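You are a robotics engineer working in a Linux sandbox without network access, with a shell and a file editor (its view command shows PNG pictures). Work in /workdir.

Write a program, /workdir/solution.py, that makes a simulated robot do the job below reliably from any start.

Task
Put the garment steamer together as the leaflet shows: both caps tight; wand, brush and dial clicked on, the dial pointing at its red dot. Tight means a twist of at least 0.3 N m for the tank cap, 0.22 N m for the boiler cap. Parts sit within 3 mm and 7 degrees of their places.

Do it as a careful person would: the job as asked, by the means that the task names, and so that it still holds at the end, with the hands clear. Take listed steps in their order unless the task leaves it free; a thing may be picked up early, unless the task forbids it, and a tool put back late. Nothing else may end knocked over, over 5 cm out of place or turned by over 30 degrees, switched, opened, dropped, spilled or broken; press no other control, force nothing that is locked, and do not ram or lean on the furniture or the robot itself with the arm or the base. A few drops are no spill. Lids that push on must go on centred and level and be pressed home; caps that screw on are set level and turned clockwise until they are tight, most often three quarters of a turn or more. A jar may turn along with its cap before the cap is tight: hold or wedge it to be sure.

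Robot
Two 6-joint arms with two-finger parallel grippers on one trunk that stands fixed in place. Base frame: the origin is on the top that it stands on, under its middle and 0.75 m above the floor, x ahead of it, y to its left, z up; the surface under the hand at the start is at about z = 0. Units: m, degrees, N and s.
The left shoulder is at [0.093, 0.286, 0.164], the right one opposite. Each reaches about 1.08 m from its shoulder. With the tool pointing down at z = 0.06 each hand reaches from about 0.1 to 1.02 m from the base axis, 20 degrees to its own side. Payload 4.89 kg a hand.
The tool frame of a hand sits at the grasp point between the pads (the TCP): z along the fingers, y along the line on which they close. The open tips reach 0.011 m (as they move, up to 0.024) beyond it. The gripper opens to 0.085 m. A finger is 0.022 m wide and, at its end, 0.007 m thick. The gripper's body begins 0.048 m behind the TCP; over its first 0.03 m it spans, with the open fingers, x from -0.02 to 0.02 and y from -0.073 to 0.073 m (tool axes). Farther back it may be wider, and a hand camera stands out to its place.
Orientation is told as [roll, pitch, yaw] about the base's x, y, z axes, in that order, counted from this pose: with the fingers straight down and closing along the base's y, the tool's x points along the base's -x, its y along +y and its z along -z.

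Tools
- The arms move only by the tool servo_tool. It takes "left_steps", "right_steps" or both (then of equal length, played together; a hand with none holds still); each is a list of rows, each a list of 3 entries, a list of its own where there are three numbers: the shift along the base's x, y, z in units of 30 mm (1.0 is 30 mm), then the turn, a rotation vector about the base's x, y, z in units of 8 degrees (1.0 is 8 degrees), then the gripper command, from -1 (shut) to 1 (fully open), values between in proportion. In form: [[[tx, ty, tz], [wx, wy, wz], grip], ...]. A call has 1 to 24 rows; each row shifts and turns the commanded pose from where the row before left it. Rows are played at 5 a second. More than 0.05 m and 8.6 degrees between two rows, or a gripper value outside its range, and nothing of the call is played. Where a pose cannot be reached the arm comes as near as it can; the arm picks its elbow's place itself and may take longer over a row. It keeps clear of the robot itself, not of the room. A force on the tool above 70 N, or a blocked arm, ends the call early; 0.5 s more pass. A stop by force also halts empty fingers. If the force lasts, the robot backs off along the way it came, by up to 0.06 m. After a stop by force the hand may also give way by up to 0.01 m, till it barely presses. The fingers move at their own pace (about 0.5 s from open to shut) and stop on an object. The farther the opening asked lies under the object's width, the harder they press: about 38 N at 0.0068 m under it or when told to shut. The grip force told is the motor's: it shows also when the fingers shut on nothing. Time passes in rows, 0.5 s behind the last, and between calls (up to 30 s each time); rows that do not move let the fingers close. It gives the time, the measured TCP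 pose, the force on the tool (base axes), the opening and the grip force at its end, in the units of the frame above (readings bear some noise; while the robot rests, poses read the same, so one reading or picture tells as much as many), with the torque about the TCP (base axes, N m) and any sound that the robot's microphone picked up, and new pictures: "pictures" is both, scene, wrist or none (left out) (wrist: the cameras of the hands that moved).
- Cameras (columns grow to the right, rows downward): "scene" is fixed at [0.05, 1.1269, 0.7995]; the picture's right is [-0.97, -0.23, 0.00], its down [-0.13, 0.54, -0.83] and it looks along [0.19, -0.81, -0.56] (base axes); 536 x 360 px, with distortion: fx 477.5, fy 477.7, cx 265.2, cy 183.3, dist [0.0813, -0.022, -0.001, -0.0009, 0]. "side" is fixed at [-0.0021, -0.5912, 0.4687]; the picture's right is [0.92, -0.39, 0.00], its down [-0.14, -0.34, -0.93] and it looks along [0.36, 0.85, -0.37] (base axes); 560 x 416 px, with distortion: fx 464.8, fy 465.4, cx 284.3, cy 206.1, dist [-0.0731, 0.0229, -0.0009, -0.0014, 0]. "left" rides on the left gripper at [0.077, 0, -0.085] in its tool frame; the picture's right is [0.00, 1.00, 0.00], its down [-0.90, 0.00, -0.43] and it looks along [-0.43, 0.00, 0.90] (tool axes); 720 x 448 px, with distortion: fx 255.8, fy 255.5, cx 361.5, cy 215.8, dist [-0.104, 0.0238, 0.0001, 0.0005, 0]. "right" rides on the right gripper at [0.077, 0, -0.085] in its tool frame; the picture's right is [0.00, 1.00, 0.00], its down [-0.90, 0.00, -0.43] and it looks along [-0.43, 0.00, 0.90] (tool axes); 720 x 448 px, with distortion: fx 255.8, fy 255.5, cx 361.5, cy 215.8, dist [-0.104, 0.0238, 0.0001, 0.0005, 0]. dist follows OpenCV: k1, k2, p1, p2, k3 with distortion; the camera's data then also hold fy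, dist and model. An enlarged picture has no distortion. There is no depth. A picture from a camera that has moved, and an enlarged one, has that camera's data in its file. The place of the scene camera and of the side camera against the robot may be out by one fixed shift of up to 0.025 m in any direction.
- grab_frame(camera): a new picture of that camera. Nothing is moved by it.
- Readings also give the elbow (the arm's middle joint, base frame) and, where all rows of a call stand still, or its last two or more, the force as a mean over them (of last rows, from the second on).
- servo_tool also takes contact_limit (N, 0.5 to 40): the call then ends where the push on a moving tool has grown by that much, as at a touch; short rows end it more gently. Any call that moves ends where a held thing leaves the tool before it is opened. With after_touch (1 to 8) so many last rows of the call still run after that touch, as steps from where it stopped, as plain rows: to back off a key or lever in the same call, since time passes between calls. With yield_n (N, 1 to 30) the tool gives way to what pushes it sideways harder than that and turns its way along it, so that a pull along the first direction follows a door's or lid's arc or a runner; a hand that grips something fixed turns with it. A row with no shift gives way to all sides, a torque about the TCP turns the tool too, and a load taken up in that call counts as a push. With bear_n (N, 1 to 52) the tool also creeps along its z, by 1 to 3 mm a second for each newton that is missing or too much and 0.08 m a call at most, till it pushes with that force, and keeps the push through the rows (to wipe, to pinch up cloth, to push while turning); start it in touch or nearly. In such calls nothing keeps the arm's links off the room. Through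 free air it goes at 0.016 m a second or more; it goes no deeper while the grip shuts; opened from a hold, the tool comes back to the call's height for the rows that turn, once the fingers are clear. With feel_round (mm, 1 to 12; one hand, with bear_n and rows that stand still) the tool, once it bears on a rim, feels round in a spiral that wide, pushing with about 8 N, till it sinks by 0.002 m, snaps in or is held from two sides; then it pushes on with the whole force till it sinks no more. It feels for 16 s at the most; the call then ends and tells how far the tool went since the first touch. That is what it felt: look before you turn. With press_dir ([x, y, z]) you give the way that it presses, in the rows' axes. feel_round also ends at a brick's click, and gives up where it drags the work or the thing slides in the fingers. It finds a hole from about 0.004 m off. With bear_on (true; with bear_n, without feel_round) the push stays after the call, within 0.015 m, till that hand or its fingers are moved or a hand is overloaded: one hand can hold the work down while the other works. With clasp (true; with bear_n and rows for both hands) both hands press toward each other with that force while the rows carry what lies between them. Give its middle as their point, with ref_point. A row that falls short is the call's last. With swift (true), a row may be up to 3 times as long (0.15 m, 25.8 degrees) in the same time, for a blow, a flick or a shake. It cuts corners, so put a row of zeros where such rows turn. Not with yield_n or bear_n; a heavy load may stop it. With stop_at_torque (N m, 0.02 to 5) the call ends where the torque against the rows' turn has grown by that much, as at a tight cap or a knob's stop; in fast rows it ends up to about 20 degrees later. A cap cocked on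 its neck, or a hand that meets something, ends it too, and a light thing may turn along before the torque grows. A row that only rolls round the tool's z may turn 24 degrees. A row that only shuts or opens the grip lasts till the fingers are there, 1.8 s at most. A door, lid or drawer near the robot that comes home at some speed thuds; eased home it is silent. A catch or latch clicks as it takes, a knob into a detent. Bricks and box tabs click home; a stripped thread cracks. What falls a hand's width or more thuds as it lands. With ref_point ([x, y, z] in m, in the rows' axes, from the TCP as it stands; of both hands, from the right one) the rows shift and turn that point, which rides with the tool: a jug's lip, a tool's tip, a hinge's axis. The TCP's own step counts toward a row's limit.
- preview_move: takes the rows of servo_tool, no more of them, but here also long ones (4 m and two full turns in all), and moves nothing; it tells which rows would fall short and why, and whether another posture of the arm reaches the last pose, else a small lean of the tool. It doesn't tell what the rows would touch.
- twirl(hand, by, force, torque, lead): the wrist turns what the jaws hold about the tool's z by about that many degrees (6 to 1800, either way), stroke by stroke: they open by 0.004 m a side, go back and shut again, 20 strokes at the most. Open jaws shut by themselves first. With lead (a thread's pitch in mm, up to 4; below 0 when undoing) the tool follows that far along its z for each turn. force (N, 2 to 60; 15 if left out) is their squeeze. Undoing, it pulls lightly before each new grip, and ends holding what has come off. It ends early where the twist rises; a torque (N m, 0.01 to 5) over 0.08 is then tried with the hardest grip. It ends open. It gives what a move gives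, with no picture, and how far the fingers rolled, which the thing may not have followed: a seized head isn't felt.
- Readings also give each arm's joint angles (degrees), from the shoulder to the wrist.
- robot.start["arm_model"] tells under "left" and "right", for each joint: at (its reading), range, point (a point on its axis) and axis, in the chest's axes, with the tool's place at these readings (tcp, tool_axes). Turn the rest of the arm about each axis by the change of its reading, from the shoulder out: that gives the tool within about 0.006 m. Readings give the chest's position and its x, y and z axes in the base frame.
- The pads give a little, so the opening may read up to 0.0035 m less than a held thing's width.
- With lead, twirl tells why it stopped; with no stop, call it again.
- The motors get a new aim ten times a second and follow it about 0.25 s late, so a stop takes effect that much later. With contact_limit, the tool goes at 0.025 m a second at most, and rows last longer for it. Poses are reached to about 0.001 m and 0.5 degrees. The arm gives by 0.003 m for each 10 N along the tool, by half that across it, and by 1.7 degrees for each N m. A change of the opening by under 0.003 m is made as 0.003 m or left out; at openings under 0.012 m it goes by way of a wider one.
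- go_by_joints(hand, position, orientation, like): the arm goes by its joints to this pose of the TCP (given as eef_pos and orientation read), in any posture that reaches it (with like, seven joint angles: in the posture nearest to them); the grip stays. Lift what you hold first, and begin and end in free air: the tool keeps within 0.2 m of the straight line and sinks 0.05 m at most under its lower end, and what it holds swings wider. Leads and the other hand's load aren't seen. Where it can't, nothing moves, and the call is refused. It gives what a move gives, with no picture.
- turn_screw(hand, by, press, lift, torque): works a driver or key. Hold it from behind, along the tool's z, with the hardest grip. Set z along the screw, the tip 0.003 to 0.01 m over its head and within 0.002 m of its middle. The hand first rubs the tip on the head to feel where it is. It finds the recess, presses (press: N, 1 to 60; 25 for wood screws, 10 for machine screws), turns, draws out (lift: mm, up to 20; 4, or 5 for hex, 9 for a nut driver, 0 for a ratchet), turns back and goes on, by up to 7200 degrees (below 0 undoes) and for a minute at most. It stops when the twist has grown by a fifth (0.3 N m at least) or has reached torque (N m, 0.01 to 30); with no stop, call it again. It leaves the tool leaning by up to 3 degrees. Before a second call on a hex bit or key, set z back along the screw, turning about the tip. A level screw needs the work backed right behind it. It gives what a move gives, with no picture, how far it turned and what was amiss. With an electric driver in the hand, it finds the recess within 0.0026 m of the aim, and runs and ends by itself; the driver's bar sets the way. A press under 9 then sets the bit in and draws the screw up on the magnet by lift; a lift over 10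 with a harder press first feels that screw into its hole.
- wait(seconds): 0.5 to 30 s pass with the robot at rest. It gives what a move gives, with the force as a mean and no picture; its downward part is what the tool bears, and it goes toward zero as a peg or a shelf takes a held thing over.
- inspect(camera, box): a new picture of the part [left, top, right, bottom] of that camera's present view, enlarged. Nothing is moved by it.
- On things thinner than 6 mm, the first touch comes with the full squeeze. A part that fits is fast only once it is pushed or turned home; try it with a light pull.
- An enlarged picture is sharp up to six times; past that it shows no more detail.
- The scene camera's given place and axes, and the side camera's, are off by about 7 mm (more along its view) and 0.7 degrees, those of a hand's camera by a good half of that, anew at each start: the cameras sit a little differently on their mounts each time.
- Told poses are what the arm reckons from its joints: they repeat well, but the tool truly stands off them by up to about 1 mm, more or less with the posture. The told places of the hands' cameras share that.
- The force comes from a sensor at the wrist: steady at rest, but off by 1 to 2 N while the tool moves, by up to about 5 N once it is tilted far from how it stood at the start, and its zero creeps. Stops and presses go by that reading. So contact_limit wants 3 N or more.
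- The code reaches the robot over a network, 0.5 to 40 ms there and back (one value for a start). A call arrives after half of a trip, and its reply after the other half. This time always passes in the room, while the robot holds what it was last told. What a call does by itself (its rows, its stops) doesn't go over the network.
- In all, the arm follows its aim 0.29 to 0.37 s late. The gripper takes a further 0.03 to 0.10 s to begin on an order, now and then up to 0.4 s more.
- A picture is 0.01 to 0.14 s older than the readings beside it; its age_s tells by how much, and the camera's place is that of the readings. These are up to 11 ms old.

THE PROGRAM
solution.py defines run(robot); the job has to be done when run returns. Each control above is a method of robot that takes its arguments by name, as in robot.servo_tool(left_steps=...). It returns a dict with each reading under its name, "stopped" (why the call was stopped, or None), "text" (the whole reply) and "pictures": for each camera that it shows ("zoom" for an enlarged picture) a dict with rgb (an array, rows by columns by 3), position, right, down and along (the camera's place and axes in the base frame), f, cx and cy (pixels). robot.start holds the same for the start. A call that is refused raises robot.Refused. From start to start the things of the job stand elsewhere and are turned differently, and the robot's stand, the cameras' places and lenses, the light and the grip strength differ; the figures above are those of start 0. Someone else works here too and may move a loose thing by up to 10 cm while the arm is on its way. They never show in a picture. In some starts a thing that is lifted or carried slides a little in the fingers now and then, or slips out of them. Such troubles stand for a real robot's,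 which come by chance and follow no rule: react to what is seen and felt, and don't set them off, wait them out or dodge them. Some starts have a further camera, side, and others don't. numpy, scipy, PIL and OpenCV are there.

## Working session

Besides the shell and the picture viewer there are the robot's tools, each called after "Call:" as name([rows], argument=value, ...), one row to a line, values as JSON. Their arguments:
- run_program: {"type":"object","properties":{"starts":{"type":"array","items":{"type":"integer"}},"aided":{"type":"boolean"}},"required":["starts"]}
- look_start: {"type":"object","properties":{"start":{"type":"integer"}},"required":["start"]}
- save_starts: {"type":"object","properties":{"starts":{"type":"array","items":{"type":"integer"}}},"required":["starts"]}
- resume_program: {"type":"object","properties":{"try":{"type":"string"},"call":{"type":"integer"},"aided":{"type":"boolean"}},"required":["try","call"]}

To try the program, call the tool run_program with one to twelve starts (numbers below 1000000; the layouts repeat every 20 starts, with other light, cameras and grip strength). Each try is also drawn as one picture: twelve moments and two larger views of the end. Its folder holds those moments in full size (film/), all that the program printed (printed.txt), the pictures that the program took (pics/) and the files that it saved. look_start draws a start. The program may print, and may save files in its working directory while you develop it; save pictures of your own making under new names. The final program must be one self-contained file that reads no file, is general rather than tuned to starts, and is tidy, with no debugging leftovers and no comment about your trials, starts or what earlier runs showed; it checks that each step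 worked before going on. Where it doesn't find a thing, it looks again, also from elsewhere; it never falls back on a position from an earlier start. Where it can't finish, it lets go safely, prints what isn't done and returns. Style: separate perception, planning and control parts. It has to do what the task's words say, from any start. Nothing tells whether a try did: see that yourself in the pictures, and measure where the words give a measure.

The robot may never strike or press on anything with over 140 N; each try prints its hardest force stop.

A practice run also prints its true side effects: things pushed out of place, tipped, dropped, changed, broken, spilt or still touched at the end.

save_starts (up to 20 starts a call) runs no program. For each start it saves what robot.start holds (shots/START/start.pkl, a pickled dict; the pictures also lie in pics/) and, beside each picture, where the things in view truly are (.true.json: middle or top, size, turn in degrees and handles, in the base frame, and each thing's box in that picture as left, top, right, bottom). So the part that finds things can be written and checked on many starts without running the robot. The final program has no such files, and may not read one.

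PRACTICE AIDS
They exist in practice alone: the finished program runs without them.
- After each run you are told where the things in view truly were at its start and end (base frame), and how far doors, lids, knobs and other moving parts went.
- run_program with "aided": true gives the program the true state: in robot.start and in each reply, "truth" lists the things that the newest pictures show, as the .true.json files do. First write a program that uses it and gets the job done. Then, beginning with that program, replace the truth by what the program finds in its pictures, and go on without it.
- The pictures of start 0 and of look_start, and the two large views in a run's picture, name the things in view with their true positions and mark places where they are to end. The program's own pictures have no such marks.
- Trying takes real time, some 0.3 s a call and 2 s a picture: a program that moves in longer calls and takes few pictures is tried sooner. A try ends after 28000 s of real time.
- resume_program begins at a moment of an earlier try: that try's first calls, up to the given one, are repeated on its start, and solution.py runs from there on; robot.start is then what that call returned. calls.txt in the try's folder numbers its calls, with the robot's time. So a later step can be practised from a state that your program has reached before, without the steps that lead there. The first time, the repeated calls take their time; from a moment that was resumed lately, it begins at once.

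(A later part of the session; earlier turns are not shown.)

```bash
cd /workdir; cat > work/lg.sh <<'E'
#!/bin/bash
# lg.sh run from to
awk -v a=$2 -v b=$3 '{n=substr($2,2)+0; if(n>=a&&n<=b)print}' /workdir/runs/$1/log.txt | sed -E "s/stopped in row ([0-9]+) \(right hand\): the force on the tool changed.*commanded pose now */TOUCH\1/; s/'contact_limit'/lim/; s/, /,/g; s/ +/ /g" | cut -c1-${4:-250}
E
chmod +x work/lg.sh; work/lg.sh 018_start21 27 235
```

```text
 35.8 #27 calibrate (322.1 103.2 0.0 yaw 71.3 tilt 0.0) ([-0.3,2.9,-12.0],[0.26,0.05,0.27])
 35.8 #27 survey 1 missing: []
 35.8 #27 found limescale trap (245.5 327.4 4.1 yaw 0.0 tilt 0.2) 0.62
 35.8 #27 found seal ring (221.2 -84.6 3.6 yaw 0.0 tilt 0.2) 0.83
 35.8 #27 found boiler cap (293.2 -86.6 4.0 yaw 0.0 tilt 0.4) 0.72
 35.8 #27 found dial (211.3 281.4 4.4 yaw -0.4 tilt 0.2) 0.6
 35.8 #27 found water tank (415.3 300.3 4.2 yaw -89.9 tilt 0.9) 0.66
 35.8 #27 found filter (331.0 325.8 4.0 yaw 0.0 tilt 0.7) 0.65
 35.8 #27 found tank cap (285.0 279.4 4.3 yaw -0.0 tilt 0.8) 0.6
 35.8 #27 found wand (429.3 -90.6 2.8 yaw -91.0 tilt 0.2) 0.6
 35.8 #27 found brush (365.5 -89.0 3.3 yaw -91.4 tilt 0.3) 0.83
 49.8 #28 . servo 6 [196.4,298.8,165.0] [0.1,-0.3,-150.0] F [-0.1,-0.4,0.4] Tz 0.0 gap 85.1 0.1 
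 50.8 #29 . servo 2 [196.6,298.7,114.0] [-0.1,0.0,-150.1] F [-0.5,0.1,0.0] Tz 0.01 gap 85.1 0.0 
 50.8 #30 confirm limescale trap True (245.1 327.3 4.0 yaw -0.0 tilt 0.2) [0.87] o2 TRUE [0.245,0.328,0.032] yaw -90.0 tilt 0 z [0.004,0.059] 
 52.2 #31 . servo 1 [196.5,298.6,114.1] [-0.1,0.1,-150.1] F [-0.7,0.2,-0.1] Tz 0.0 gap 30.0 0.2 
 53.2 #32 . servo 2 [245.4,327.1,114.3] [-0.1,-0.1,-150.1] F [-0.3,-0.2,0.3] Tz 0.0 gap 30.0 0.0 
 54.0 #33 . servo 1 [245.7,327.5,93.6] [0.3,0.2,-150.1] F [0.2,-0.7,0.0] Tz 0.0 gap 30.0 0.0 
 54.0 #34 confirm limescale trap True (245.0 327.1 3.8 yaw -0.0 tilt 0.3) [0.85,0.73] o3 TRUE [0.245,0.328,0.032] yaw -90.0 tilt 0 z [0.004,0.059] 
 55.8 #35 . servo 5 {lim: 6} [245.6,327.3,73.5] [0.3,0.2,-150.1] F [0.0,-0.2,0.4] Tz 0.0 gap 30.0 0.1 
 56.8 #36 . servo 1 [245.6,327.3,73.7] [0.3,0.2,-150.1] F [-0.8,-0.2,1.4] Tz 0.0 gap 14.1 25.3 
 58.2 #37 . servo 4 [245.6,327.3,98.5] [0.3,0.2,-150.1] F [-0.2,0.3,0.1] Tz -0.01 gap 14.1 25.5 
 59.2 #38 . servo 1 [245.8,326.7,117.0] [0.3,0.2,-150.1] F [0.0,0.1,-0.1] Tz 0.0 gap 14.1 25.1 
 61.6 #39 . servo 9 [234.6,95.1,117.5] [0.2,0.2,-158.5] F [-0.9,0.0,0.4] Tz -0.01 gap 14.1 25.5 
 61.6 #41 load limescale trap True foot moved [0.0,0.0,0.0] rot [-0.0,0.0,0.0] [(0.64,[0.1,0.1,0.0],-0.0),(0.69,[-1.7,0.3,0.3],-1.8)] (234.1 94.7 47.6 yaw -8.5 tilt 0.2) o4 TRUE [0.234,0.095,0.075] yaw -98.0 tilt 1 z [0.048,0.103]
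 61.6 #41 confirm base True (321.9 103.4 0.2 yaw 71.3 tilt 0.0) [0.68] o5 TRUE [0.322,0.104,0.036] yaw 71.0 tilt 0 z [0.0,0.072] 
 63.0 #42 . servo 2 [234.2,94.9,161.7] [0.3,0.1,-158.5] F [-0.5,-0.4,-0.6] Tz -0.02 gap 14.1 25.3 
 64.4 #43 . servo 4 [306.3,123.2,162.3] [0.0,0.4,-159.0] F [-1.0,-0.3,-0.2] Tz -0.01 gap 14.1 25.4 
 65.2 #44 . servo 1 [306.3,123.5,152.1] [0.1,0.4,-159.0] F [-0.4,-0.3,0.9] Tz 0.01 gap 14.1 24.8 
 65.2 #45 load limescale trap True foot moved [0.0,0.0,0.0] rot [-0.0,0.0,0.0] [(0.64,[-0.1,0.2,0.0],-0.0),(0.71,[-1.9,0.4,1.0],-1.3)] (306.0 123.3 82.2 yaw -9.0 tilt 0.1) o6 TRUE [0.306,0.124,0.11] yaw -99.0 tilt 1 z [0.082,0.138]
 65.2 #46 confirm base True (322.0 103.3 0.2 yaw 71.2 tilt 0.0) [0.66,0.64] o7 TRUE [0.322,0.104,0.036] yaw 71.0 tilt 0 z [0.0,0.072] 
 67.0 #47 . servo 3 {lim: 5} [306.6,123.6,144.7] [0.0,0.5,-159.0] F [-0.4,0.3,-0.1] Tz 0.01 gap 14.1 25.5 
 71.0 #48 . servo 16 {lim: 5} [306.5,123.7,101.5] [0.1,0.4,-159.0] F [-0.5,0.7,0.7] Tz 0.01 gap 14.1 25.2 TOUCH16
 72.0 #49 . servo 1 [306.5,123.7,101.4] [0.1,0.4,-159.0] F [-0.6,0.4,0.1] Tz 0.02 gap 29.6 0.1 
 73.0 #50 . servo 2 [305.8,123.4,126.1] [0.0,0.5,-159.0] F [-0.3,0.7,-0.4] Tz -0.02 gap 29.6 0.1 
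 73.0 #51 confirm limescale trap True (306.5 122.8 31.9 yaw -9.0 tilt 0.2) [0.8] o8 TRUE [0.306,0.124,0.06] yaw -99.0 tilt 0 z [0.032,0.087] [1.2,-0.2,0.2]
 73.0 #51 >>> limescale trap: fitted
 75.4 #52 . servo 7 [163.2,-84.3,125.0] [-0.6,-0.1,-179.7] F [0.0,1.0,0.2] Tz 0.0 gap 29.6 0.0 
 76.4 #53 . servo 2 [164.0,-84.7,67.1] [0.3,-0.1,-179.7] F [-0.5,0.4,0.9] Tz -0.01 gap 29.6 0.0 
 76.4 #54 confirm seal ring True (221.3 -84.3 3.2 yaw 0.0 tilt 0.3) [0.89] o9 TRUE [0.221,-0.084,0.008] yaw -92.0 tilt 0 z [0.004,0.012] 
 78.0 #55 . servo 1 [163.9,-84.6,67.2] [0.2,0.0,-179.7] F [-0.5,0.2,0.9] Tz 0.0 gap 57.7 0.1 
 79.0 #56 . servo 2 [221.5,-84.7,67.0] [-0.1,-0.6,-179.7] F [-0.5,0.1,0.2] Tz -0.01 gap 57.7 0.0 
 79.8 #57 . servo 1 [221.7,-84.2,45.2] [-0.1,-0.4,-179.7] F [0.1,-0.2,0.7] Tz 0.02 gap 57.7 0.1 
 79.8 #58 confirm seal ring True (221.3 -84.3 3.7 yaw 0.0 tilt 0.2) [0.88,0.72] o10 TRUE [0.221,-0.084,0.008] yaw -92.0 tilt 0 z [0.004,0.012] 
 81.4 #59 . servo 4 {lim: 6} [221.2,-84.4,28.9] [-0.1,-0.4,-179.7] F [0.1,0.0,0.7] Tz 0.02 gap 57.7 0.0 
 82.6 #60 . servo 1 [221.1,-84.2,29.3] [0.2,0.0,-179.7] F [-0.3,0.1,1.7] Tz 0.01 gap 31.4 1.6 
 84.0 #61 . servo 4 [221.3,-84.2,53.6] [0.2,0.0,-179.7] F [-0.7,0.2,0.2] Tz -0.03 gap 31.1 1.6 
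 85.8 #62 . servo 4 [221.2,-84.4,132.7] [0.2,0.0,-179.7] F [-0.2,-0.3,-0.8] Tz -0.02 gap 31.1 1.5 
 88.8 #63 . servo 12 [290.4,199.3,132.4] [0.0,0.3,101.1] F [-0.4,-0.4,-0.1] Tz 0.0 gap 31.1 1.2 
 88.8 #65 load seal ring True foot moved [0.0,0.0,0.0] rot [0.0,0.0,0.0] [(0.61,[0.2,-0.3,-0.0],0.0),(0.69,[0.1,-0.3,0.9],-0.1)] (290.5 198.9 106.8 yaw -78.9 tilt 0.1) o11 TRUE [0.29,0.199,0.111] yaw -171.0 tilt 0 z [0.107,0.115]
 88.8 #65 confirm base True (322.3 103.1 0.2 yaw 71.3 tilt 0.0) [0.78] o12 TRUE [0.322,0.104,0.036] yaw 71.0 tilt 0 z [0.0,0.072] 
 90.7 #66 . servo 4 [305.5,123.6,132.2] [0.0,0.0,101.2] F [-0.2,0.6,0.2] Tz 0.0 gap 31.1 0.9 
 91.5 #67 . servo 1 [305.5,123.9,123.1] [0.0,0.2,101.2] F [-0.3,0.2,0.8] Tz 0.0 gap 31.1 1.0 
 91.5 #68 load seal ring True foot moved [0.0,0.0,0.0] rot [0.0,0.0,0.0] [(0.64,[0.4,-0.4,-0.0],0.0),(0.7,[0.4,-0.4,0.6],-0.2)] (305.6 123.6 97.5 yaw -78.8 tilt 0.0) o13 TRUE [0.306,0.124,0.102] yaw -171.0 tilt 0 z [0.098,0.106]
 91.5 #69 confirm base True (322.2 103.2 0.3 yaw 71.2 tilt 0.0) [0.77,0.64] o14 TRUE [0.322,0.104,0.036] yaw 71.0 tilt 0 z [0.0,0.072] 
 93.2 #70 . servo 3 {lim: 5} [305.8,124.1,116.0] [0.0,0.1,101.2] F [-0.2,0.0,0.2] Tz -0.01 gap 31.1 1.6 
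 97.1 #71 . servo 15 {lim: 5} [305.7,124.0,74.6] [0.0,0.1,101.2] F [-0.4,-0.1,1.3] Tz 0.02 gap 42.2 29.4 TOUCH15
 98.1 #72 . servo 1 [305.7,124.0,74.5] [0.0,0.1,101.2] F [-0.8,0.0,0.5] Tz 0.03 gap 57.7 0.1 
 99.1 #73 . servo 2 [305.6,123.7,95.8] [0.0,0.1,101.2] F [-0.3,-0.1,0.3] Tz -0.02 gap 57.7 0.1 
 99.1 #74 confirm seal ring True (306.1 123.2 49.2 yaw -78.8 tilt 0.1) [0.86] o15 TRUE [0.306,0.124,0.054] yaw -171.0 tilt 0 z [0.05,0.058] [0.4,-1.1,0.1]
 99.1 #74 >>> seal ring: fitted
 100.2 #75 . servo 1 [305.8,123.9,124.4] [-0.1,0.1,101.2] F [-0.2,0.0,0.0] Tz -0.01 gap 57.7 0.1 
 103.7 #76 . servo 14 [350.2,-87.0,124.4] [0.1,0.3,0.3] F [-0.8,0.2,0.3] Tz 0.0 gap 57.7 0.1 
 103.7 #77 confirm boiler cap True (293.5 -86.6 3.5 yaw 0.0 tilt 0.2) [0.96] o16 TRUE [0.293,-0.086,0.022] yaw -92.0 tilt 0 z [0.004,0.039] 
 105.0 #78 . servo 2 [293.5,-86.4,123.9] [0.0,0.1,0.4] F [-0.2,0.1,0.9] Tz -0.01 gap 57.7 0.0 
 106.0 #79 . servo 2 [293.7,-86.4,71.1] [0.0,0.3,-0.1] F [-0.6,0.3,0.7] Tz -0.02 gap 57.7 0.0 
 106.0 #80 confirm boiler cap True (293.6 -86.5 4.2 yaw 0.0 tilt 0.1) [0.91,0.82] o17 TRUE [0.293,-0.086,0.022] yaw -92.0 tilt 0 z [0.004,0.039] 
 108.0 #81 . servo 6 {lim: 6} [293.7,-86.4,41.2] [0.0,0.3,-0.1] F [-0.3,0.0,0.6] Tz 0.0 gap 57.7 0.1 
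 109.0 #82 . servo 1 [293.7,-86.4,41.5] [0.0,0.3,-0.1] F [-0.2,0.1,1.5] Tz 0.0 gap 42.2 29.7 
 110.4 #83 . servo 4 [293.3,-86.6,66.5] [0.0,0.3,-0.1] F [-0.2,-0.3,0.0] Tz 0.0 gap 42.2 30.1 
 112.2 #84 . servo 4 [293.2,-86.7,132.5] [0.0,0.3,-0.1] F [-0.5,0.5,-0.3] Tz -0.03 gap 42.2 30.2 
 117.6 #85 . servo 24 [244.4,66.8,131.6] [-0.2,0.0,-168.8] F [0.0,-0.2,-0.2] Tz 0.01 gap 42.2 30.4 
 118.8 #86 . servo 3 [238.9,82.5,132.0] [0.0,0.0,-149.0] F [-0.2,0.4,0.5] Tz 0.0 gap 42.2 30.1 
 118.8 #88 load boiler cap True foot moved [0.0,0.0,0.0] rot [0.0,0.0,0.0] [(0.77,[-0.0,0.5,-0.0],-0.0),(0.77,[-0.1,0.5,-0.0],-0.1)] (238.8 82.4 94.7 yaw -149.0 tilt 0.2) o18 TRUE [0.239,0.083,0.112] yaw 120.0 tilt 0 z [0.095,0.13]
 118.8 #88 confirm base True (322.2 103.2 0.4 yaw 71.3 tilt 0.0) [0.79] o19 TRUE [0.322,0.104,0.036] yaw 71.0 tilt 0 z [0.0,0.072] 
 120.1 #89 . servo 1 [239.0,82.0,144.7] [0.0,0.0,-149.1] F [-0.4,0.4,-0.2] Tz -0.02 gap 42.2 30.0 
 121.5 #90 . servo 4 [305.2,122.6,144.3] [-0.1,0.3,-148.6] F [-1.2,-0.2,0.5] Tz 0.0 gap 42.2 29.9 
 122.3 #91 . servo 1 [305.0,122.8,134.9] [-0.1,0.3,-148.6] F [-0.1,0.5,-0.1] Tz 0.01 gap 42.2 30.2 
 122.3 #92 load boiler cap True foot moved [0.0,0.0,0.0] rot [0.0,0.0,0.0] [(0.76,[0.2,0.7,-0.0],0.0),(0.78,[-0.0,0.8,0.2],-0.2)] (305.0 122.9 97.6 yaw -148.6 tilt 0.1) o20 TRUE [0.306,0.123,0.115] yaw 120.0 tilt 0 z [0.098,0.133]
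 122.3 #93 confirm base True (322.2 103.2 0.4 yaw 71.3 tilt 0.0) [0.78,0.76] o21 TRUE [0.322,0.104,0.036] yaw 71.0 tilt 0 z [0.0,0.072] 
 124.1 #94 . servo 3 {lim: 5} [305.4,123.1,127.4] [-0.1,0.3,-148.6] F [-0.4,0.2,0.3] Tz 0.01 gap 42.2 29.4 
 126.9 #95 . servo 13 {lim: 5} [304.9,123.6,101.1] [-0.1,0.2,-148.6] F [0.0,0.4,1.3] Tz 0.02 gap 42.2 29.9 TOUCH11
 132.3 #96 . servo 24 {'bear_n': 6,'stop_at_torque': 0.15} [305.6,123.7,99.7] [0.1,0.0,-76.7] F [-1.5,-0.2,5.7] Tz 0.05 gap 42.2 29.5 
 133.1 #97 . servo 1 {'bear_n': 6,'stop_at_torque': 0.15} [305.5,123.7,99.6] [0.1,0.1,-88.4] F [-1.4,-1.0,6.3] Tz 0.04 gap 42.2 30.0 
 204.9 #98 . twirl 0 {'hand': 'right','by': 1200,'force': 25,'torque': 0.37,'lead': 2} [305.1,123.9,95.9] [-0.2,-0.2,69.6] F [-0.4,0.2,0.3] Tz 0.0 gap 62.5 0.0 fingers rolled: 785.0 | strokes: 7 | stopped: the twist at the wrist rose to the torque as
 205.9 #99 . servo 1 [305.1,123.9,95.9] [-0.2,-0.2,69.6] F [-0.4,0.2,0.3] Tz 0.0 gap 58.5 0.0 
 207.3 #100 . servo 4 [304.7,124.0,130.2] [-0.2,-0.2,69.6] F [-0.1,0.3,0.1] Tz -0.02 gap 58.5 0.0 
 207.3 #101 confirm boiler cap True (305.1 123.6 57.4 yaw -148.6 tilt 0.1) [0.73] o22 TRUE [0.305,0.124,0.075] yaw 113.0 tilt 0 z [0.058,0.093] [0.8,-1.0,0.1]
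 207.3 #101 >>> boiler cap: fitted
 210.0 #102 . servo 8 [182.9,331.3,130.0] [0.1,0.0,119.2] F [-0.1,0.1,0.3] Tz 0.0 gap 58.5 0.0 
 211.0 #103 . servo 2 [183.1,331.6,75.0] [0.1,-0.1,119.7] F [-0.3,0.4,0.6] Tz 0.01 gap 58.5 0.1 
 211.0 #104 confirm dial True (211.1 281.5 3.0 yaw -0.3 tilt 0.4) [0.71] o23 TRUE [0.211,0.282,0.012] yaw -140.0 tilt 0 z [0.004,0.02] 
 211.0 #104 face dial True (211.1 281.5 3.0 yaw -140.3 tilt 0.4) 0.88
 212.6 #105 . servo 1 [183.0,331.6,75.2] [0.0,-0.1,119.7] F [-0.4,0.2,0.5] Tz 0.0 gap 46.2 0.0 
 215.2 #106 . servo 10 [211.4,281.6,75.3] [-0.5,-0.2,-170.5] F [-0.1,1.4,0.0] Tz 0.0 gap 46.2 0.0 
 216.0 #107 . servo 1 [210.9,281.1,53.0] [-0.5,-0.2,-170.6] F [-0.6,0.1,0.7] Tz 0.0 gap 46.2 0.0 
 216.0 #108 confirm dial True (211.2 281.3 4.2 yaw -139.7 tilt 0.3) [0.77,0.74] o24 TRUE [0.211,0.282,0.012] yaw -140.0 tilt 0 z [0.004,0.02] 
 217.7 #109 . servo 5 {lim: 6} [211.0,281.9,30.9] [-0.5,-0.2,-169.6] F [-0.3,-0.2,0.9] Tz -0.01 gap 46.2 0.1 
 218.7 #110 . servo 1 [211.5,281.8,31.8] [-0.4,-0.1,-169.6] F [-1.9,0.7,4.0] Tz -0.01 gap 30.0 30.1 
 220.1 #111 . servo 4 [211.2,281.3,55.9] [-0.3,-0.1,-169.6] F [-0.2,0.7,-0.1] Tz -0.02 gap 30.0 29.3 
 221.2 #112 . servo 2 [210.7,281.2,104.8] [-0.3,-0.1,-169.6] F [-0.6,0.5,-0.1] Tz -0.01 gap 30.0 30.0 
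 225.6 #113 . servo 19 [423.7,187.8,104.9] [0.1,0.2,41.3] F [-0.2,0.8,0.4] Tz 0.0 gap 30.0 29.9 
 225.6 #115 load dial True foot moved [0.0,0.0,0.0] rot [-0.0,0.0,0.0] [(0.69,[0.1,-0.7,-0.0],-0.0),(0.78,[-0.5,-0.8,1.2],0.4)] (423.9 188.0 77.3 yaw 71.3 tilt 0.1) o25 TRUE [0.424,0.188,0.085] yaw 71.0 tilt 0 z [0.077,0.093]
 225.6 #115 confirm base True (321.5 102.6 0.3 yaw 71.1 tilt 0.0) [0.84] o26 TRUE [0.321,0.103,0.036] yaw 71.0 tilt 0 z [0.0,0.072] 
 227.3 #116 . servo 4 [364.8,135.7,105.1] [0.0,0.2,41.4] F [0.1,0.5,0.2] Tz 0.0 gap 30.0 30.1 
 228.2 #117 . servo 1 [365.0,135.7,97.6] [0.1,0.1,40.9] F [0.2,0.2,0.9] Tz 0.0 gap 30.0 29.9 
 228.2 #118 load dial True foot moved [0.0,0.0,0.0] rot [-0.0,0.0,0.0] [(0.7,[0.0,-0.7,0.0],-0.0),(0.78,[-0.7,-0.8,1.2],0.2)] (365.2 135.9 70.0 yaw 70.9 tilt 0.1) o27 TRUE [0.365,0.136,0.078] yaw 70.0 tilt 0 z [0.07,0.086]
 228.2 #119 confirm base True (321.5 102.6 0.3 yaw 71.1 tilt 0.0) [0.83,0.61] o28 TRUE [0.321,0.103,0.036] yaw 71.0 tilt 0 z [0.0,0.072] 
 229.7 #120 . servo 3 {lim: 10} [364.9,135.5,91.1] [0.1,0.2,40.9] F [0.2,0.9,0.4] Tz 0.01 gap 30.0 30.1 
 231.6 #121 . servo 6 {lim: 10} [364.3,135.7,79.4] [0.1,0.2,40.9] F [-0.4,0.0,1.2] Tz 0.0 gap 30.0 30.1 TOUCH6l
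 233.2 #122 . servo 8 {lim: 16} [363.9,136.0,78.2] [0.0,0.2,40.9] F [-1.3,0.8,-2.0] Tz 0.02 gap 30.0 29.4 heard: snap | TOUCH6l
 234.2 #123 . servo 1 [364.7,135.5,79.4] [0.0,0.1,40.9] F [-0.2,0.3,-0.3] Tz -0.01 gap 45.9 0.0 
 235.2 #124 . servo 2 [364.8,135.2,106.3] [0.0,0.1,40.9] F [-0.3,0.0,-0.2] Tz -0.03 gap 45.9 0.0 
 235.2 #125 confirm dial True (364.6 135.7 50.0 yaw 70.8 tilt 0.3) [0.75] o29 TRUE [0.364,0.136,0.059] yaw 70.0 tilt 0 z [0.051,0.067] [0.4,-1.3,0.3]
 235.2 #125 >>> dial: fitted
 236.2 #126 . servo 1 [364.5,135.2,143.1] [0.0,0.1,40.9] F [-0.7,0.2,-0.7] Tz -0.01 gap 45.9 0.0 
 238.0 #127 . servo 6 [472.9,299.5,142.5] [-0.3,-0.3,-0.1] F [-0.7,-0.7,-0.1] Tz 0.0 gap 45.9 0.1 
 238.0 #128 confirm water tank True (415.7 299.8 2.9 yaw -90.0 tilt 0.6) [0.73] o30 TRUE [0.415,0.3,0.045] yaw -90.0 tilt 0 z [0.004,0.086] 
 238.0 #128 face water tank False (415.7 299.8 2.9 yaw -90.0 tilt 0.6) 0.22
 239.6 #129 . servo 4 [341.2,298.6,143.1] [0.3,-0.3,0.0] F [-0.2,0.4,0.3] Tz -0.02 gap 45.9 0.0 
 240.4 #130 . servo 1 [341.4,299.6,111.9] [-0.1,0.2,0.0] F [-0.4,-0.1,0.5] Tz 0.01 gap 45.9 0.0 
 240.4 #131 face water tank True (415.7 299.8 2.9 yaw -90.0 tilt 0.6) 0.91
 241.4 #132 . servo 1 [341.4,299.6,111.9] [-0.1,0.2,0.0] F [-0.6,0.2,0.7] Tz 0.01 gap 72.2 0.1 
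 242.3 #133 . servo 1 [341.2,299.5,115.1] [-0.1,0.2,0.0] F [-0.3,0.0,0.3] Tz -0.01 gap 72.2 0.1 
 243.3 #134 . servo 2 [415.6,298.6,115.1] [0.2,0.0,0.0] F [-0.4,-0.9,-0.1] Tz -0.01 gap 72.2 0.2 
 243.3 #135 confirm water tank True (415.8 299.3 4.0 yaw -90.1 tilt 0.3) [0.66,0.65] o31 TRUE [0.415,0.3,0.045] yaw -90.0 tilt 0 z [0.004,0.086] 
 245.9 #136 . servo 9 {lim: 6} [415.6,299.6,73.5] [0.2,-0.1,0.0] F [-0.1,0.4,0.7] Tz 0.0 gap 72.2 0.0 
 246.9 #137 . servo 1 [415.5,299.6,74.0] [0.0,-0.5,0.0] F [0.2,0.4,2.5] Tz -0.01 gap 55.9 29.7 
 248.4 #138 . servo 4 [415.3,299.3,98.5] [0.0,-0.5,0.0] F [-0.8,0.3,-0.9] Tz -0.03 gap 55.9 29.5 
 250.0 #139 . servo 4 [415.4,299.3,178.7] [0.0,-0.5,0.0] F [-0.5,0.1,-1.3] Tz 0.0 gap 55.9 29.3 
 254.8 #140 . servo 21 [229.4,71.2,178.8] [0.0,-0.2,161.0] F [-0.7,0.7,-0.4] Tz 0.0 gap 55.9 29.2 
 255.7 #141 . servo 1 [229.5,71.1,149.3] [0.0,-0.2,160.9] F [-0.5,0.0,-0.4] Tz 0.01 gap 55.9 29.4 
 255.7 #143 load water tank True foot moved [0.0,0.0,0.0] rot [-0.0,-0.0,-0.0] [(0.54,[0.6,0.2,0.0],-0.0),(0.62,[0.3,0.2,0.8],0.1)] (229.6 71.1 79.3 yaw 70.9 tilt 0.0) o32 TRUE [0.23,0.071,0.12] yaw 71.0 tilt 0 z [0.079,0.161]
 255.7 #143 confirm base True (321.2 102.8 -0.2 yaw 71.0 tilt 0.0) [0.69] o33 TRUE [0.321,0.103,0.036] yaw 71.0 tilt 0 z [0.0,0.072] 
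 257.6 #144 . servo 4 [302.0,46.6,148.8] [0.0,-0.2,160.9] F [-1.2,0.4,-0.6] Tz -0.01 gap 55.9 30.2 
 258.4 #145 . servo 1 [301.9,46.5,144.3] [0.0,-0.2,160.9] F [-0.7,0.2,-0.3] Tz -0.01 gap 55.9 30.0 
 258.4 #146 load water tank True foot moved [0.0,0.0,0.0] rot [-0.0,-0.0,-0.0] [(0.61,[0.7,0.4,0.0],-0.0),(0.67,[0.5,0.4,0.6],0.1)] (302.0 46.5 74.3 yaw 70.9 tilt 0.0) o34 TRUE [0.303,0.046,0.115] yaw 71.0 tilt 0 z [0.074,0.156]
 258.4 #147 confirm base True (321.2 102.8 -0.2 yaw 71.0 tilt 0.0) [0.69,0.86] o35 TRUE [0.321,0.103,0.036] yaw 71.0 tilt 0 z [0.0,0.072] 
 260.2 #148 . servo 3 {lim: 5} [302.0,46.4,137.4] [0.0,-0.2,160.9] F [-0.6,0.2,-0.1] Tz 0.02 gap 55.9 29.4 
 262.4 #149 . servo 8 {lim: 5} [301.6,46.5,120.2] [0.1,-0.3,160.9] F [0.0,0.0,1.5] Tz 0.01 gap 55.9 29.8 TOUCH8l
 263.4 #150 . servo 1 [301.6,46.5,120.1] [0.1,-0.3,160.9] F [0.0,0.3,0.7] Tz -0.01 gap 72.5 0.0 
 265.0 #151 . servo 5 [301.2,46.2,166.7] [0.1,-0.3,160.9] F [-0.1,0.2,0.1] Tz -0.01 gap 72.5 0.1 
 265.0 #152 confirm water tank True (302.4 45.5 50.0 yaw 70.8 tilt 0.2) [0.67] o36 TRUE [0.302,0.046,0.091] yaw 71.0 tilt 0 z [0.05,0.132] [0.9,0.2,0.2]
 265.0 #152 >>> water tank: fitted
 267.4 #153 . servo 7 [273.9,325.4,165.8] [-0.1,0.3,-179.6] F [-0.2,-0.3,0.4] Tz -0.01 gap 72.5 0.1 
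 268.2 #154 . servo 1 [273.8,325.1,130.0] [0.1,0.0,-179.6] F [-0.3,0.0,0.7] Tz -0.01 gap 72.5 0.1 
 268.2 #155 confirm filter True (330.4 325.4 3.8 yaw 0.0 tilt 0.4) [0.82] o37 TRUE [0.33,0.326,0.039] yaw -90.0 tilt 0 z [0.004,0.074] 
 269.6 #156 . servo 1 [273.9,325.0,130.0] [0.1,0.0,-179.6] F [-0.3,-0.3,0.5] Tz -0.01 gap 30.0 0.1 
 270.6 #157 . servo 2 [330.6,324.7,129.6] [-0.3,0.2,-179.6] F [-1.0,0.4,-0.1] Tz -0.01 gap 30.0 0.1 
 271.4 #158 . servo 1 [330.2,324.7,108.7] [-0.4,0.3,179.9] F [-0.6,0.6,0.7] Tz -0.01 gap 30.0 0.1 
 271.4 #159 confirm filter True (330.1 325.3 4.0 yaw 0.0 tilt 0.1) [0.79,0.66] o38 TRUE [0.33,0.326,0.039] yaw -90.0 tilt 0 z [0.004,0.074] 
 273.0 #160 . servo 4 {lim: 6} [330.4,325.5,88.8] [0.1,0.0,179.9] F [-0.4,0.5,0.0] Tz 0.01 gap 30.0 0.0 
 274.0 #161 . servo 1 [330.4,325.5,88.9] [0.1,0.0,179.9] F [-0.5,0.4,0.5] Tz 0.0 gap 14.1 24.6 
 275.4 #162 . servo 4 [330.3,325.2,114.0] [0.1,0.0,179.9] F [-0.4,0.7,-0.1] Tz -0.01 gap 14.1 24.5 
 277.1 #163 . servo 4 [329.8,324.9,177.8] [0.1,0.0,179.9] F [-0.8,-0.5,-0.2] Tz -0.02 gap 14.1 24.7 
 279.9 #164 . servo 11 [226.2,57.8,177.2] [-0.3,0.0,170.9] F [0.2,0.4,-0.4] Tz 0.0 gap 14.1 25.0 
 279.9 #166 load filter True foot moved [0.0,0.0,0.0] rot [0.0,0.0,0.0] [(0.67,[0.1,0.3,-0.0],0.0),(0.75,[-0.7,0.4,-0.1],-0.8)] (226.0 58.3 92.3 yaw -9.1 tilt 0.3) o39 TRUE [0.226,0.058,0.128] yaw -99.0 tilt 1 z [0.093,0.163]
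 279.9 #166 confirm water tank True (302.6 45.1 49.9 yaw 70.9 tilt 0.2) [0.76] o40 TRUE [0.302,0.046,0.091] yaw 71.0 tilt 0 z [0.05,0.132] [1.3,0.0,0.2]
 281.3 #167 . servo 2 [226.2,58.1,237.7] [-0.2,0.0,170.9] F [-0.3,1.0,-0.1] Tz -0.02 gap 14.1 24.5 
 282.7 #168 . servo 4 [302.1,45.5,236.8] [0.0,0.2,170.9] F [-0.9,0.2,-0.3] Tz 0.0 gap 14.1 24.6 
 283.5 #169 . servo 1 [302.5,46.0,226.9] [0.4,0.0,170.9] F [-0.6,0.2,0.7] Tz 0.02 gap 14.1 24.4 
 283.5 #170 load filter True foot moved [0.0,0.0,0.0] rot [0.0,0.0,0.0] [(0.7,[0.2,0.2,0.0],-0.0),(0.77,[-1.0,0.3,0.3],-1.0)] (302.1 45.5 142.0 yaw -9.1 tilt 0.4) o41 TRUE [0.302,0.046,0.177] yaw -99.0 tilt 0 z [0.142,0.212]
 283.5 #171 confirm water tank True (302.4 45.1 49.8 yaw 70.9 tilt 0.2) [0.77,0.71] o42 TRUE [0.302,0.046,0.091] yaw 71.0 tilt 0 z [0.05,0.132] [1.2,-0.0,0.2]
 285.2 #172 . servo 3 {lim: 5} [302.7,46.7,219.6] [0.4,0.0,170.9] F [-0.6,-0.1,-0.2] Tz 0.0 gap 14.1 24.7 
 290.0 #173 . servo 21 {lim: 5} [302.8,46.4,161.7] [0.4,0.0,170.9] F [-0.8,-0.2,0.8] Tz 0.0 gap 14.1 24.6 TOUCH21
 291.0 #174 . servo 1 [302.8,46.3,161.6] [0.4,0.0,170.9] F [-0.3,0.1,0.2] Tz 0.01 gap 29.6 0.0 
 292.0 #175 . servo 2 [302.8,46.3,186.1] [0.4,0.0,170.9] F [-0.8,0.3,-0.6] Tz -0.02 gap 29.6 0.2 
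 292.0 #176 confirm filter True (302.5 45.3 77.0 yaw -9.1 tilt 0.2) [0.67] o43 TRUE [0.303,0.046,0.112] yaw -99.0 tilt 0 z [0.077,0.147] [0.1,0.2,0.1]
 292.0 #176 >>> filter: fitted
 295.5 #177 . servo 12 [285.7,336.6,185.1] [-0.2,0.3,89.9] F [-0.4,-0.1,0.3] Tz 0.0 gap 29.6 0.0 
 296.5 #178 . servo 2 [285.0,336.4,91.6] [0.0,-0.3,89.9] F [-0.1,0.3,0.4] Tz -0.01 gap 29.6 0.0 
 296.5 #179 confirm tank cap True (284.8 279.6 4.0 yaw -0.0 tilt 0.7) [0.89] o44 TRUE [0.285,0.28,0.02] yaw -90.0 tilt 0 z [0.004,0.035] 
 297.8 #180 . servo 1 [285.0,336.2,91.4] [0.0,-0.3,89.9] F [-0.1,0.3,0.1] Tz -0.01 gap 61.4 0.1 
 298.8 #181 . servo 2 [285.1,279.3,91.3] [0.4,-0.8,90.0] F [-0.6,0.5,0.4] Tz -0.01 gap 61.4 0.0 
 299.6 #182 . servo 1 [285.6,279.7,67.1] [0.4,-0.6,90.0] F [-0.5,0.0,0.4] Tz 0.0 gap 61.4 0.1 
 299.6 #183 confirm tank cap True (285.1 279.5 4.1 yaw -0.0 tilt 0.3) [0.88,0.74] o45 TRUE [0.285,0.28,0.02] yaw -90.0 tilt 0 z [0.004,0.035] 
 301.6 #184 . servo 6 {lim: 6} [285.1,279.5,37.0] [0.1,-0.2,90.0] F [-0.6,-0.4,0.3] Tz 0.01 gap 61.4 0.1 
 302.6 #185 . servo 1 [285.1,279.5,37.3] [0.1,-0.2,89.9] F [-0.2,0.0,1.4] Tz 0.0 gap 45.9 30.3 
 304.0 #186 . servo 4 [284.9,279.5,61.6] [0.1,-0.2,90.0] F [0.1,-0.4,-0.1] Tz -0.02 gap 45.9 30.1 
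 306.1 #187 . servo 6 [284.8,279.2,191.6] [0.1,-0.2,90.0] F [-0.2,0.4,-0.5] Tz -0.03 gap 45.9 29.8 
 309.9 #188 . servo 16 [237.3,6.4,191.4] [0.0,-0.1,-149.0] F [-0.7,0.3,-0.3] Tz 0.0 gap 45.9 30.0 
 309.9 #190 load tank cap True foot moved [0.0,0.0,0.0] rot [-0.0,-0.0,-0.0] [(0.78,[-0.7,0.4,0.0],0.0),(0.81,[-0.9,0.5,0.1],0.0)] (237.4 6.4 158.2 yaw 121.0 tilt 0.1) o46 TRUE [0.237,0.006,0.174] yaw 31.0 tilt 0 z [0.158,0.189]
 309.9 #190 confirm water tank True (303.5 44.7 49.6 yaw 70.9 tilt 1.1) [0.64] o47 TRUE [0.302,0.046,0.091] yaw 71.0 tilt 0 z [0.05,0.132] [2.2,-0.3,1.1]
 311.1 #191 . servo 1 [236.9,6.5,201.6] [0.0,-0.1,-149.1] F [-0.4,0.9,-0.6] Tz -0.02 gap 45.9 29.4 
 312.5 #192 . servo 4 [301.9,46.7,201.6] [0.9,0.5,-149.1] F [-0.2,-0.1,0.4] Tz -0.01 gap 45.9 29.5 
 313.3 #193 . servo 1 [301.5,46.1,189.4] [0.9,0.6,-149.1] F [-0.5,0.2,0.4] Tz 0.0 gap 45.9 29.5 
 313.3 #194 load tank cap True foot moved [0.0,0.0,0.0] rot [-0.0,-0.0,-0.0] [(0.75,[-0.9,0.4,0.0],-0.0),(0.79,[-1.1,0.5,-0.0],-0.1)] (302.2 45.9 156.2 yaw 120.9 tilt 1.1) o48 TRUE [0.301,0.046,0.172] yaw 31.0 tilt 1 z [0.156,0.188]
 313.3 #195 confirm water tank True (303.7 44.7 49.6 yaw 70.9 tilt 1.2) [0.65,0.51] o49 TRUE [0.302,0.046,0.091] yaw 71.0 tilt 0 z [0.05,0.132] [2.4,-0.2,1.2]
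 315.0 #196 . servo 3 {lim: 5} [301.4,46.0,183.0] [0.9,0.6,-149.1] F [-1.3,0.7,0.6] Tz 0.0 gap 45.9 29.7 
 317.6 #197 . servo 12 {lim: 5} [301.9,46.8,160.7] [0.7,0.5,-149.1] F [-1.2,0.7,1.5] Tz -0.01 gap 45.9 29.7 TOUCH10
 323.0 #198 . servo 24 {'bear_n': 6,'stop_at_torque': 0.15} [302.0,46.3,157.9] [0.4,-0.3,-77.1] F [-2.8,1.7,5.4] Tz 0.05 gap 45.9 29.3 
 323.8 #199 . servo 1 {'bear_n': 6,'stop_at_torque': 0.15} [302.1,46.3,157.8] [0.3,-0.3,-89.3] F [-3.2,1.5,5.5] Tz 0.04 gap 45.9 29.2 
 371.7 #200 . twirl 0 {'hand': 'right','by': 1200,'force': 25,'torque': 0.44999999999999996,'lead': 3} [300.7,46.9,158.8] [-1.1,-1.0,27.7] F [-0.3,0.4,0.3] Tz 0.0 gap 68.4 0.1 fingers rolled: 393.0 | strokes: 5 | stopped: the twist at the wrist rose 
 372.7 #201 . servo 1 [300.6,46.9,158.8] [-1.1,-1.0,27.7] F [-0.2,0.4,0.1] Tz 0.0 gap 62.5 0.0 
 374.1 #202 . servo 4 [300.7,47.2,193.4] [-1.1,-1.0,27.7] F [-0.5,0.7,-0.6] Tz -0.01 gap 62.5 0.0 
 374.1 #203 confirm tank cap True (301.9 46.2 120.8 yaw 120.9 tilt 0.4) [0.69] o50 TRUE [0.301,0.047,0.137] yaw 35.0 tilt 0 z [0.121,0.152] [0.9,0.2,0.8]
 374.1 #203 >>> tank cap: fitted
 378.2 #204 . servo 16 [428.6,-147.8,191.7] [-0.2,0.2,-91.0] F [-0.7,0.9,0.0] Tz -0.01 gap 62.5 0.1 
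 378.2 #205 confirm wand True (429.2 -90.9 3.6 yaw -91.7 tilt 0.3) [0.87] o51 TRUE [0.429,-0.09,0.072] yaw -92.0 tilt 0 z [0.004,0.139] 
 378.2 #205 face wand False (429.2 -90.9 3.6 yaw -91.7 tilt 0.3) 0.22
 381.4 #206 . servo 12 [379.8,-89.8,191.1] [-0.3,-0.1,-1.5] F [0.4,0.1,0.5] Tz 0.0 gap 62.5 0.0 
 382.1 #207 . servo 1 [380.1,-89.3,156.1] [0.1,0.3,-1.6] F [-1.0,0.1,1.0] Tz 0.01 gap 62.5 0.2 
 382.1 #208 face wand True (429.2 -90.9 3.6 yaw -91.7 tilt 0.3) 0.73
 383.2 #209 . servo 1 [380.0,-89.3,155.8] [0.1,0.3,-1.6] F [-0.5,0.2,0.8] Tz 0.01 gap 48.5 0.1 
 384.1 #210 . servo 1 [380.0,-89.3,170.9] [0.1,0.2,-1.6] F [-0.2,0.1,-0.5] Tz -0.02 gap 48.5 0.0 
 387.1 #211 . servo 12 [429.8,-90.2,170.7] [-0.2,-0.4,-91.7] F [-0.6,-0.2,1.1] Tz -0.02 gap 48.5 0.0 
 387.1 #212 confirm wand True (429.3 -91.7 3.5 yaw -91.6 tilt 0.6) [0.87,0.88] o52 TRUE [0.429,-0.09,0.072] yaw -92.0 tilt 0 z [0.004,0.139] 
 389.3 #213 . servo 7 {lim: 6} [429.7,-90.4,136.7] [0.2,-0.7,-91.5] F [0.0,0.7,0.8] Tz 0.01 gap 48.5 0.2 
 390.3 #214 . servo 1 [429.7,-90.4,136.9] [0.2,-0.7,-91.5] F [0.3,0.6,1.4] Tz -0.01 gap 31.8 30.3 
 391.7 #215 . servo 4 [429.3,-90.4,162.0] [0.2,-0.7,-91.5] F [-0.6,0.7,-1.5] Tz -0.03 gap 31.8 29.5 
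 393.7 #216 . servo 4 [429.1,-90.1,221.6] [0.2,-0.7,-91.5] F [0.1,0.6,-1.6] Tz -0.01 gap 31.8 30.2 
 398.7 #217 . servo 22 [349.3,251.6,221.4] [0.1,-0.1,70.9] F [-0.5,0.5,-0.8] Tz -0.01 gap 31.8 29.6 
 400.3 #218 . servo 5 [350.9,255.2,130.7] [-0.1,-0.9,70.8] F [-1.5,0.9,34.9] Tz -0.01 gap 31.8 30.0 
 400.3 #218 >>> wand: the arm fell short of its aim
 402.2 #219 . servo 5 [349.6,252.0,216.1] [0.1,0.0,70.8] F [-0.6,0.1,-0.5] Tz -0.02 gap 31.8 29.4 
 407.2 #220 . servo 22 [429.6,-90.5,216.6] [0.2,-0.4,-91.6] F [-0.5,0.2,-1.6] Tz -0.02 gap 31.8 29.6 
 408.2 #221 . servo 2 [429.7,-90.4,166.6] [-0.1,-0.6,-91.5] F [-0.1,0.5,-0.4] Tz 0.01 gap 31.8 30.1 
 410.5 #222 . servo 9 {lim: 5} [429.9,-90.4,142.8] [0.0,-0.5,-91.5] F [-0.7,0.8,1.1] Tz 0.01 gap 31.8 29.8 TOUCH9l
 411.5 #223 . servo 1 [429.9,-90.4,142.8] [0.0,-0.5,-91.5] F [-0.8,0.7,0.8] Tz 0.01 gap 48.1 0.1 
 412.9 #224 . servo 4 [429.6,-90.6,180.7] [0.0,-0.5,-91.5] F [-0.6,0.7,0.1] Tz -0.02 gap 48.5 0.1 
 413.7 #225 . servo 1 [429.3,-90.9,221.0] [0.0,-0.5,-91.5] F [-0.1,0.6,-0.4] Tz -0.02 gap 48.5 0.1 
 414.9 #226 . servo 2 [428.0,-147.4,220.7] [0.0,-0.1,-91.4] F [-0.6,1.2,0.3] Tz 0.0 gap 48.5 0.0 
 415.7 #227 . servo 1 [428.4,-146.8,198.9] [0.0,-0.3,-91.4] F [-0.5,0.9,0.4] Tz 0.01 gap 48.1 0.0 
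 415.7 #228 confirm wand True (432.4 -94.0 10.5 yaw -91.9 tilt 0.4) [0.45] o53 TRUE [0.431,-0.141,0.048] yaw -91.0 tilt 74 z [-0.009,0.106] 
 415.7 #228 face wand True (432.4 -94.0 10.5 yaw -91.9 tilt 0.4) 0.22
 416.9 #229 . servo 2 [433.1,-93.8,199.0] [-0.4,-0.3,-92.0] F [-0.4,0.6,0.2] Tz -0.01 gap 48.5 0.2 
 417.7 #230 . servo 1 [433.2,-93.8,177.3] [-0.5,-0.2,-92.0] F [-0.4,0.1,0.6] Tz 0.01 gap 48.1 0.0 
 417.7 #231 confirm wand False (432.4 -94.0 10.5 yaw -91.9 tilt 0.4) [0.45,0.15] o54 TRUE [0.431,-0.141,0.048] yaw -91.0 tilt 74 z [-0.009,0.106] 
 417.7 #231 >>> wand: it has moved
 418.9 #232 . servo 1 [432.9,-93.6,217.6] [-0.4,-0.2,-92.0] F [-0.6,0.2,0.4] Tz -0.01 gap 48.5 0.0 
 419.9 #233 . servo 2 [432.7,-93.7,279.7] [-0.4,-0.1,-92.0] F [-0.4,0.1,-0.1] Tz -0.02 gap 48.5 0.0 
 423.3 #234 . servo 14 [300.3,259.7,279.4] [0.0,-0.3,-0.3] F [-0.1,-0.2,0.6] Tz -0.01 gap 48.5 0.1 
```

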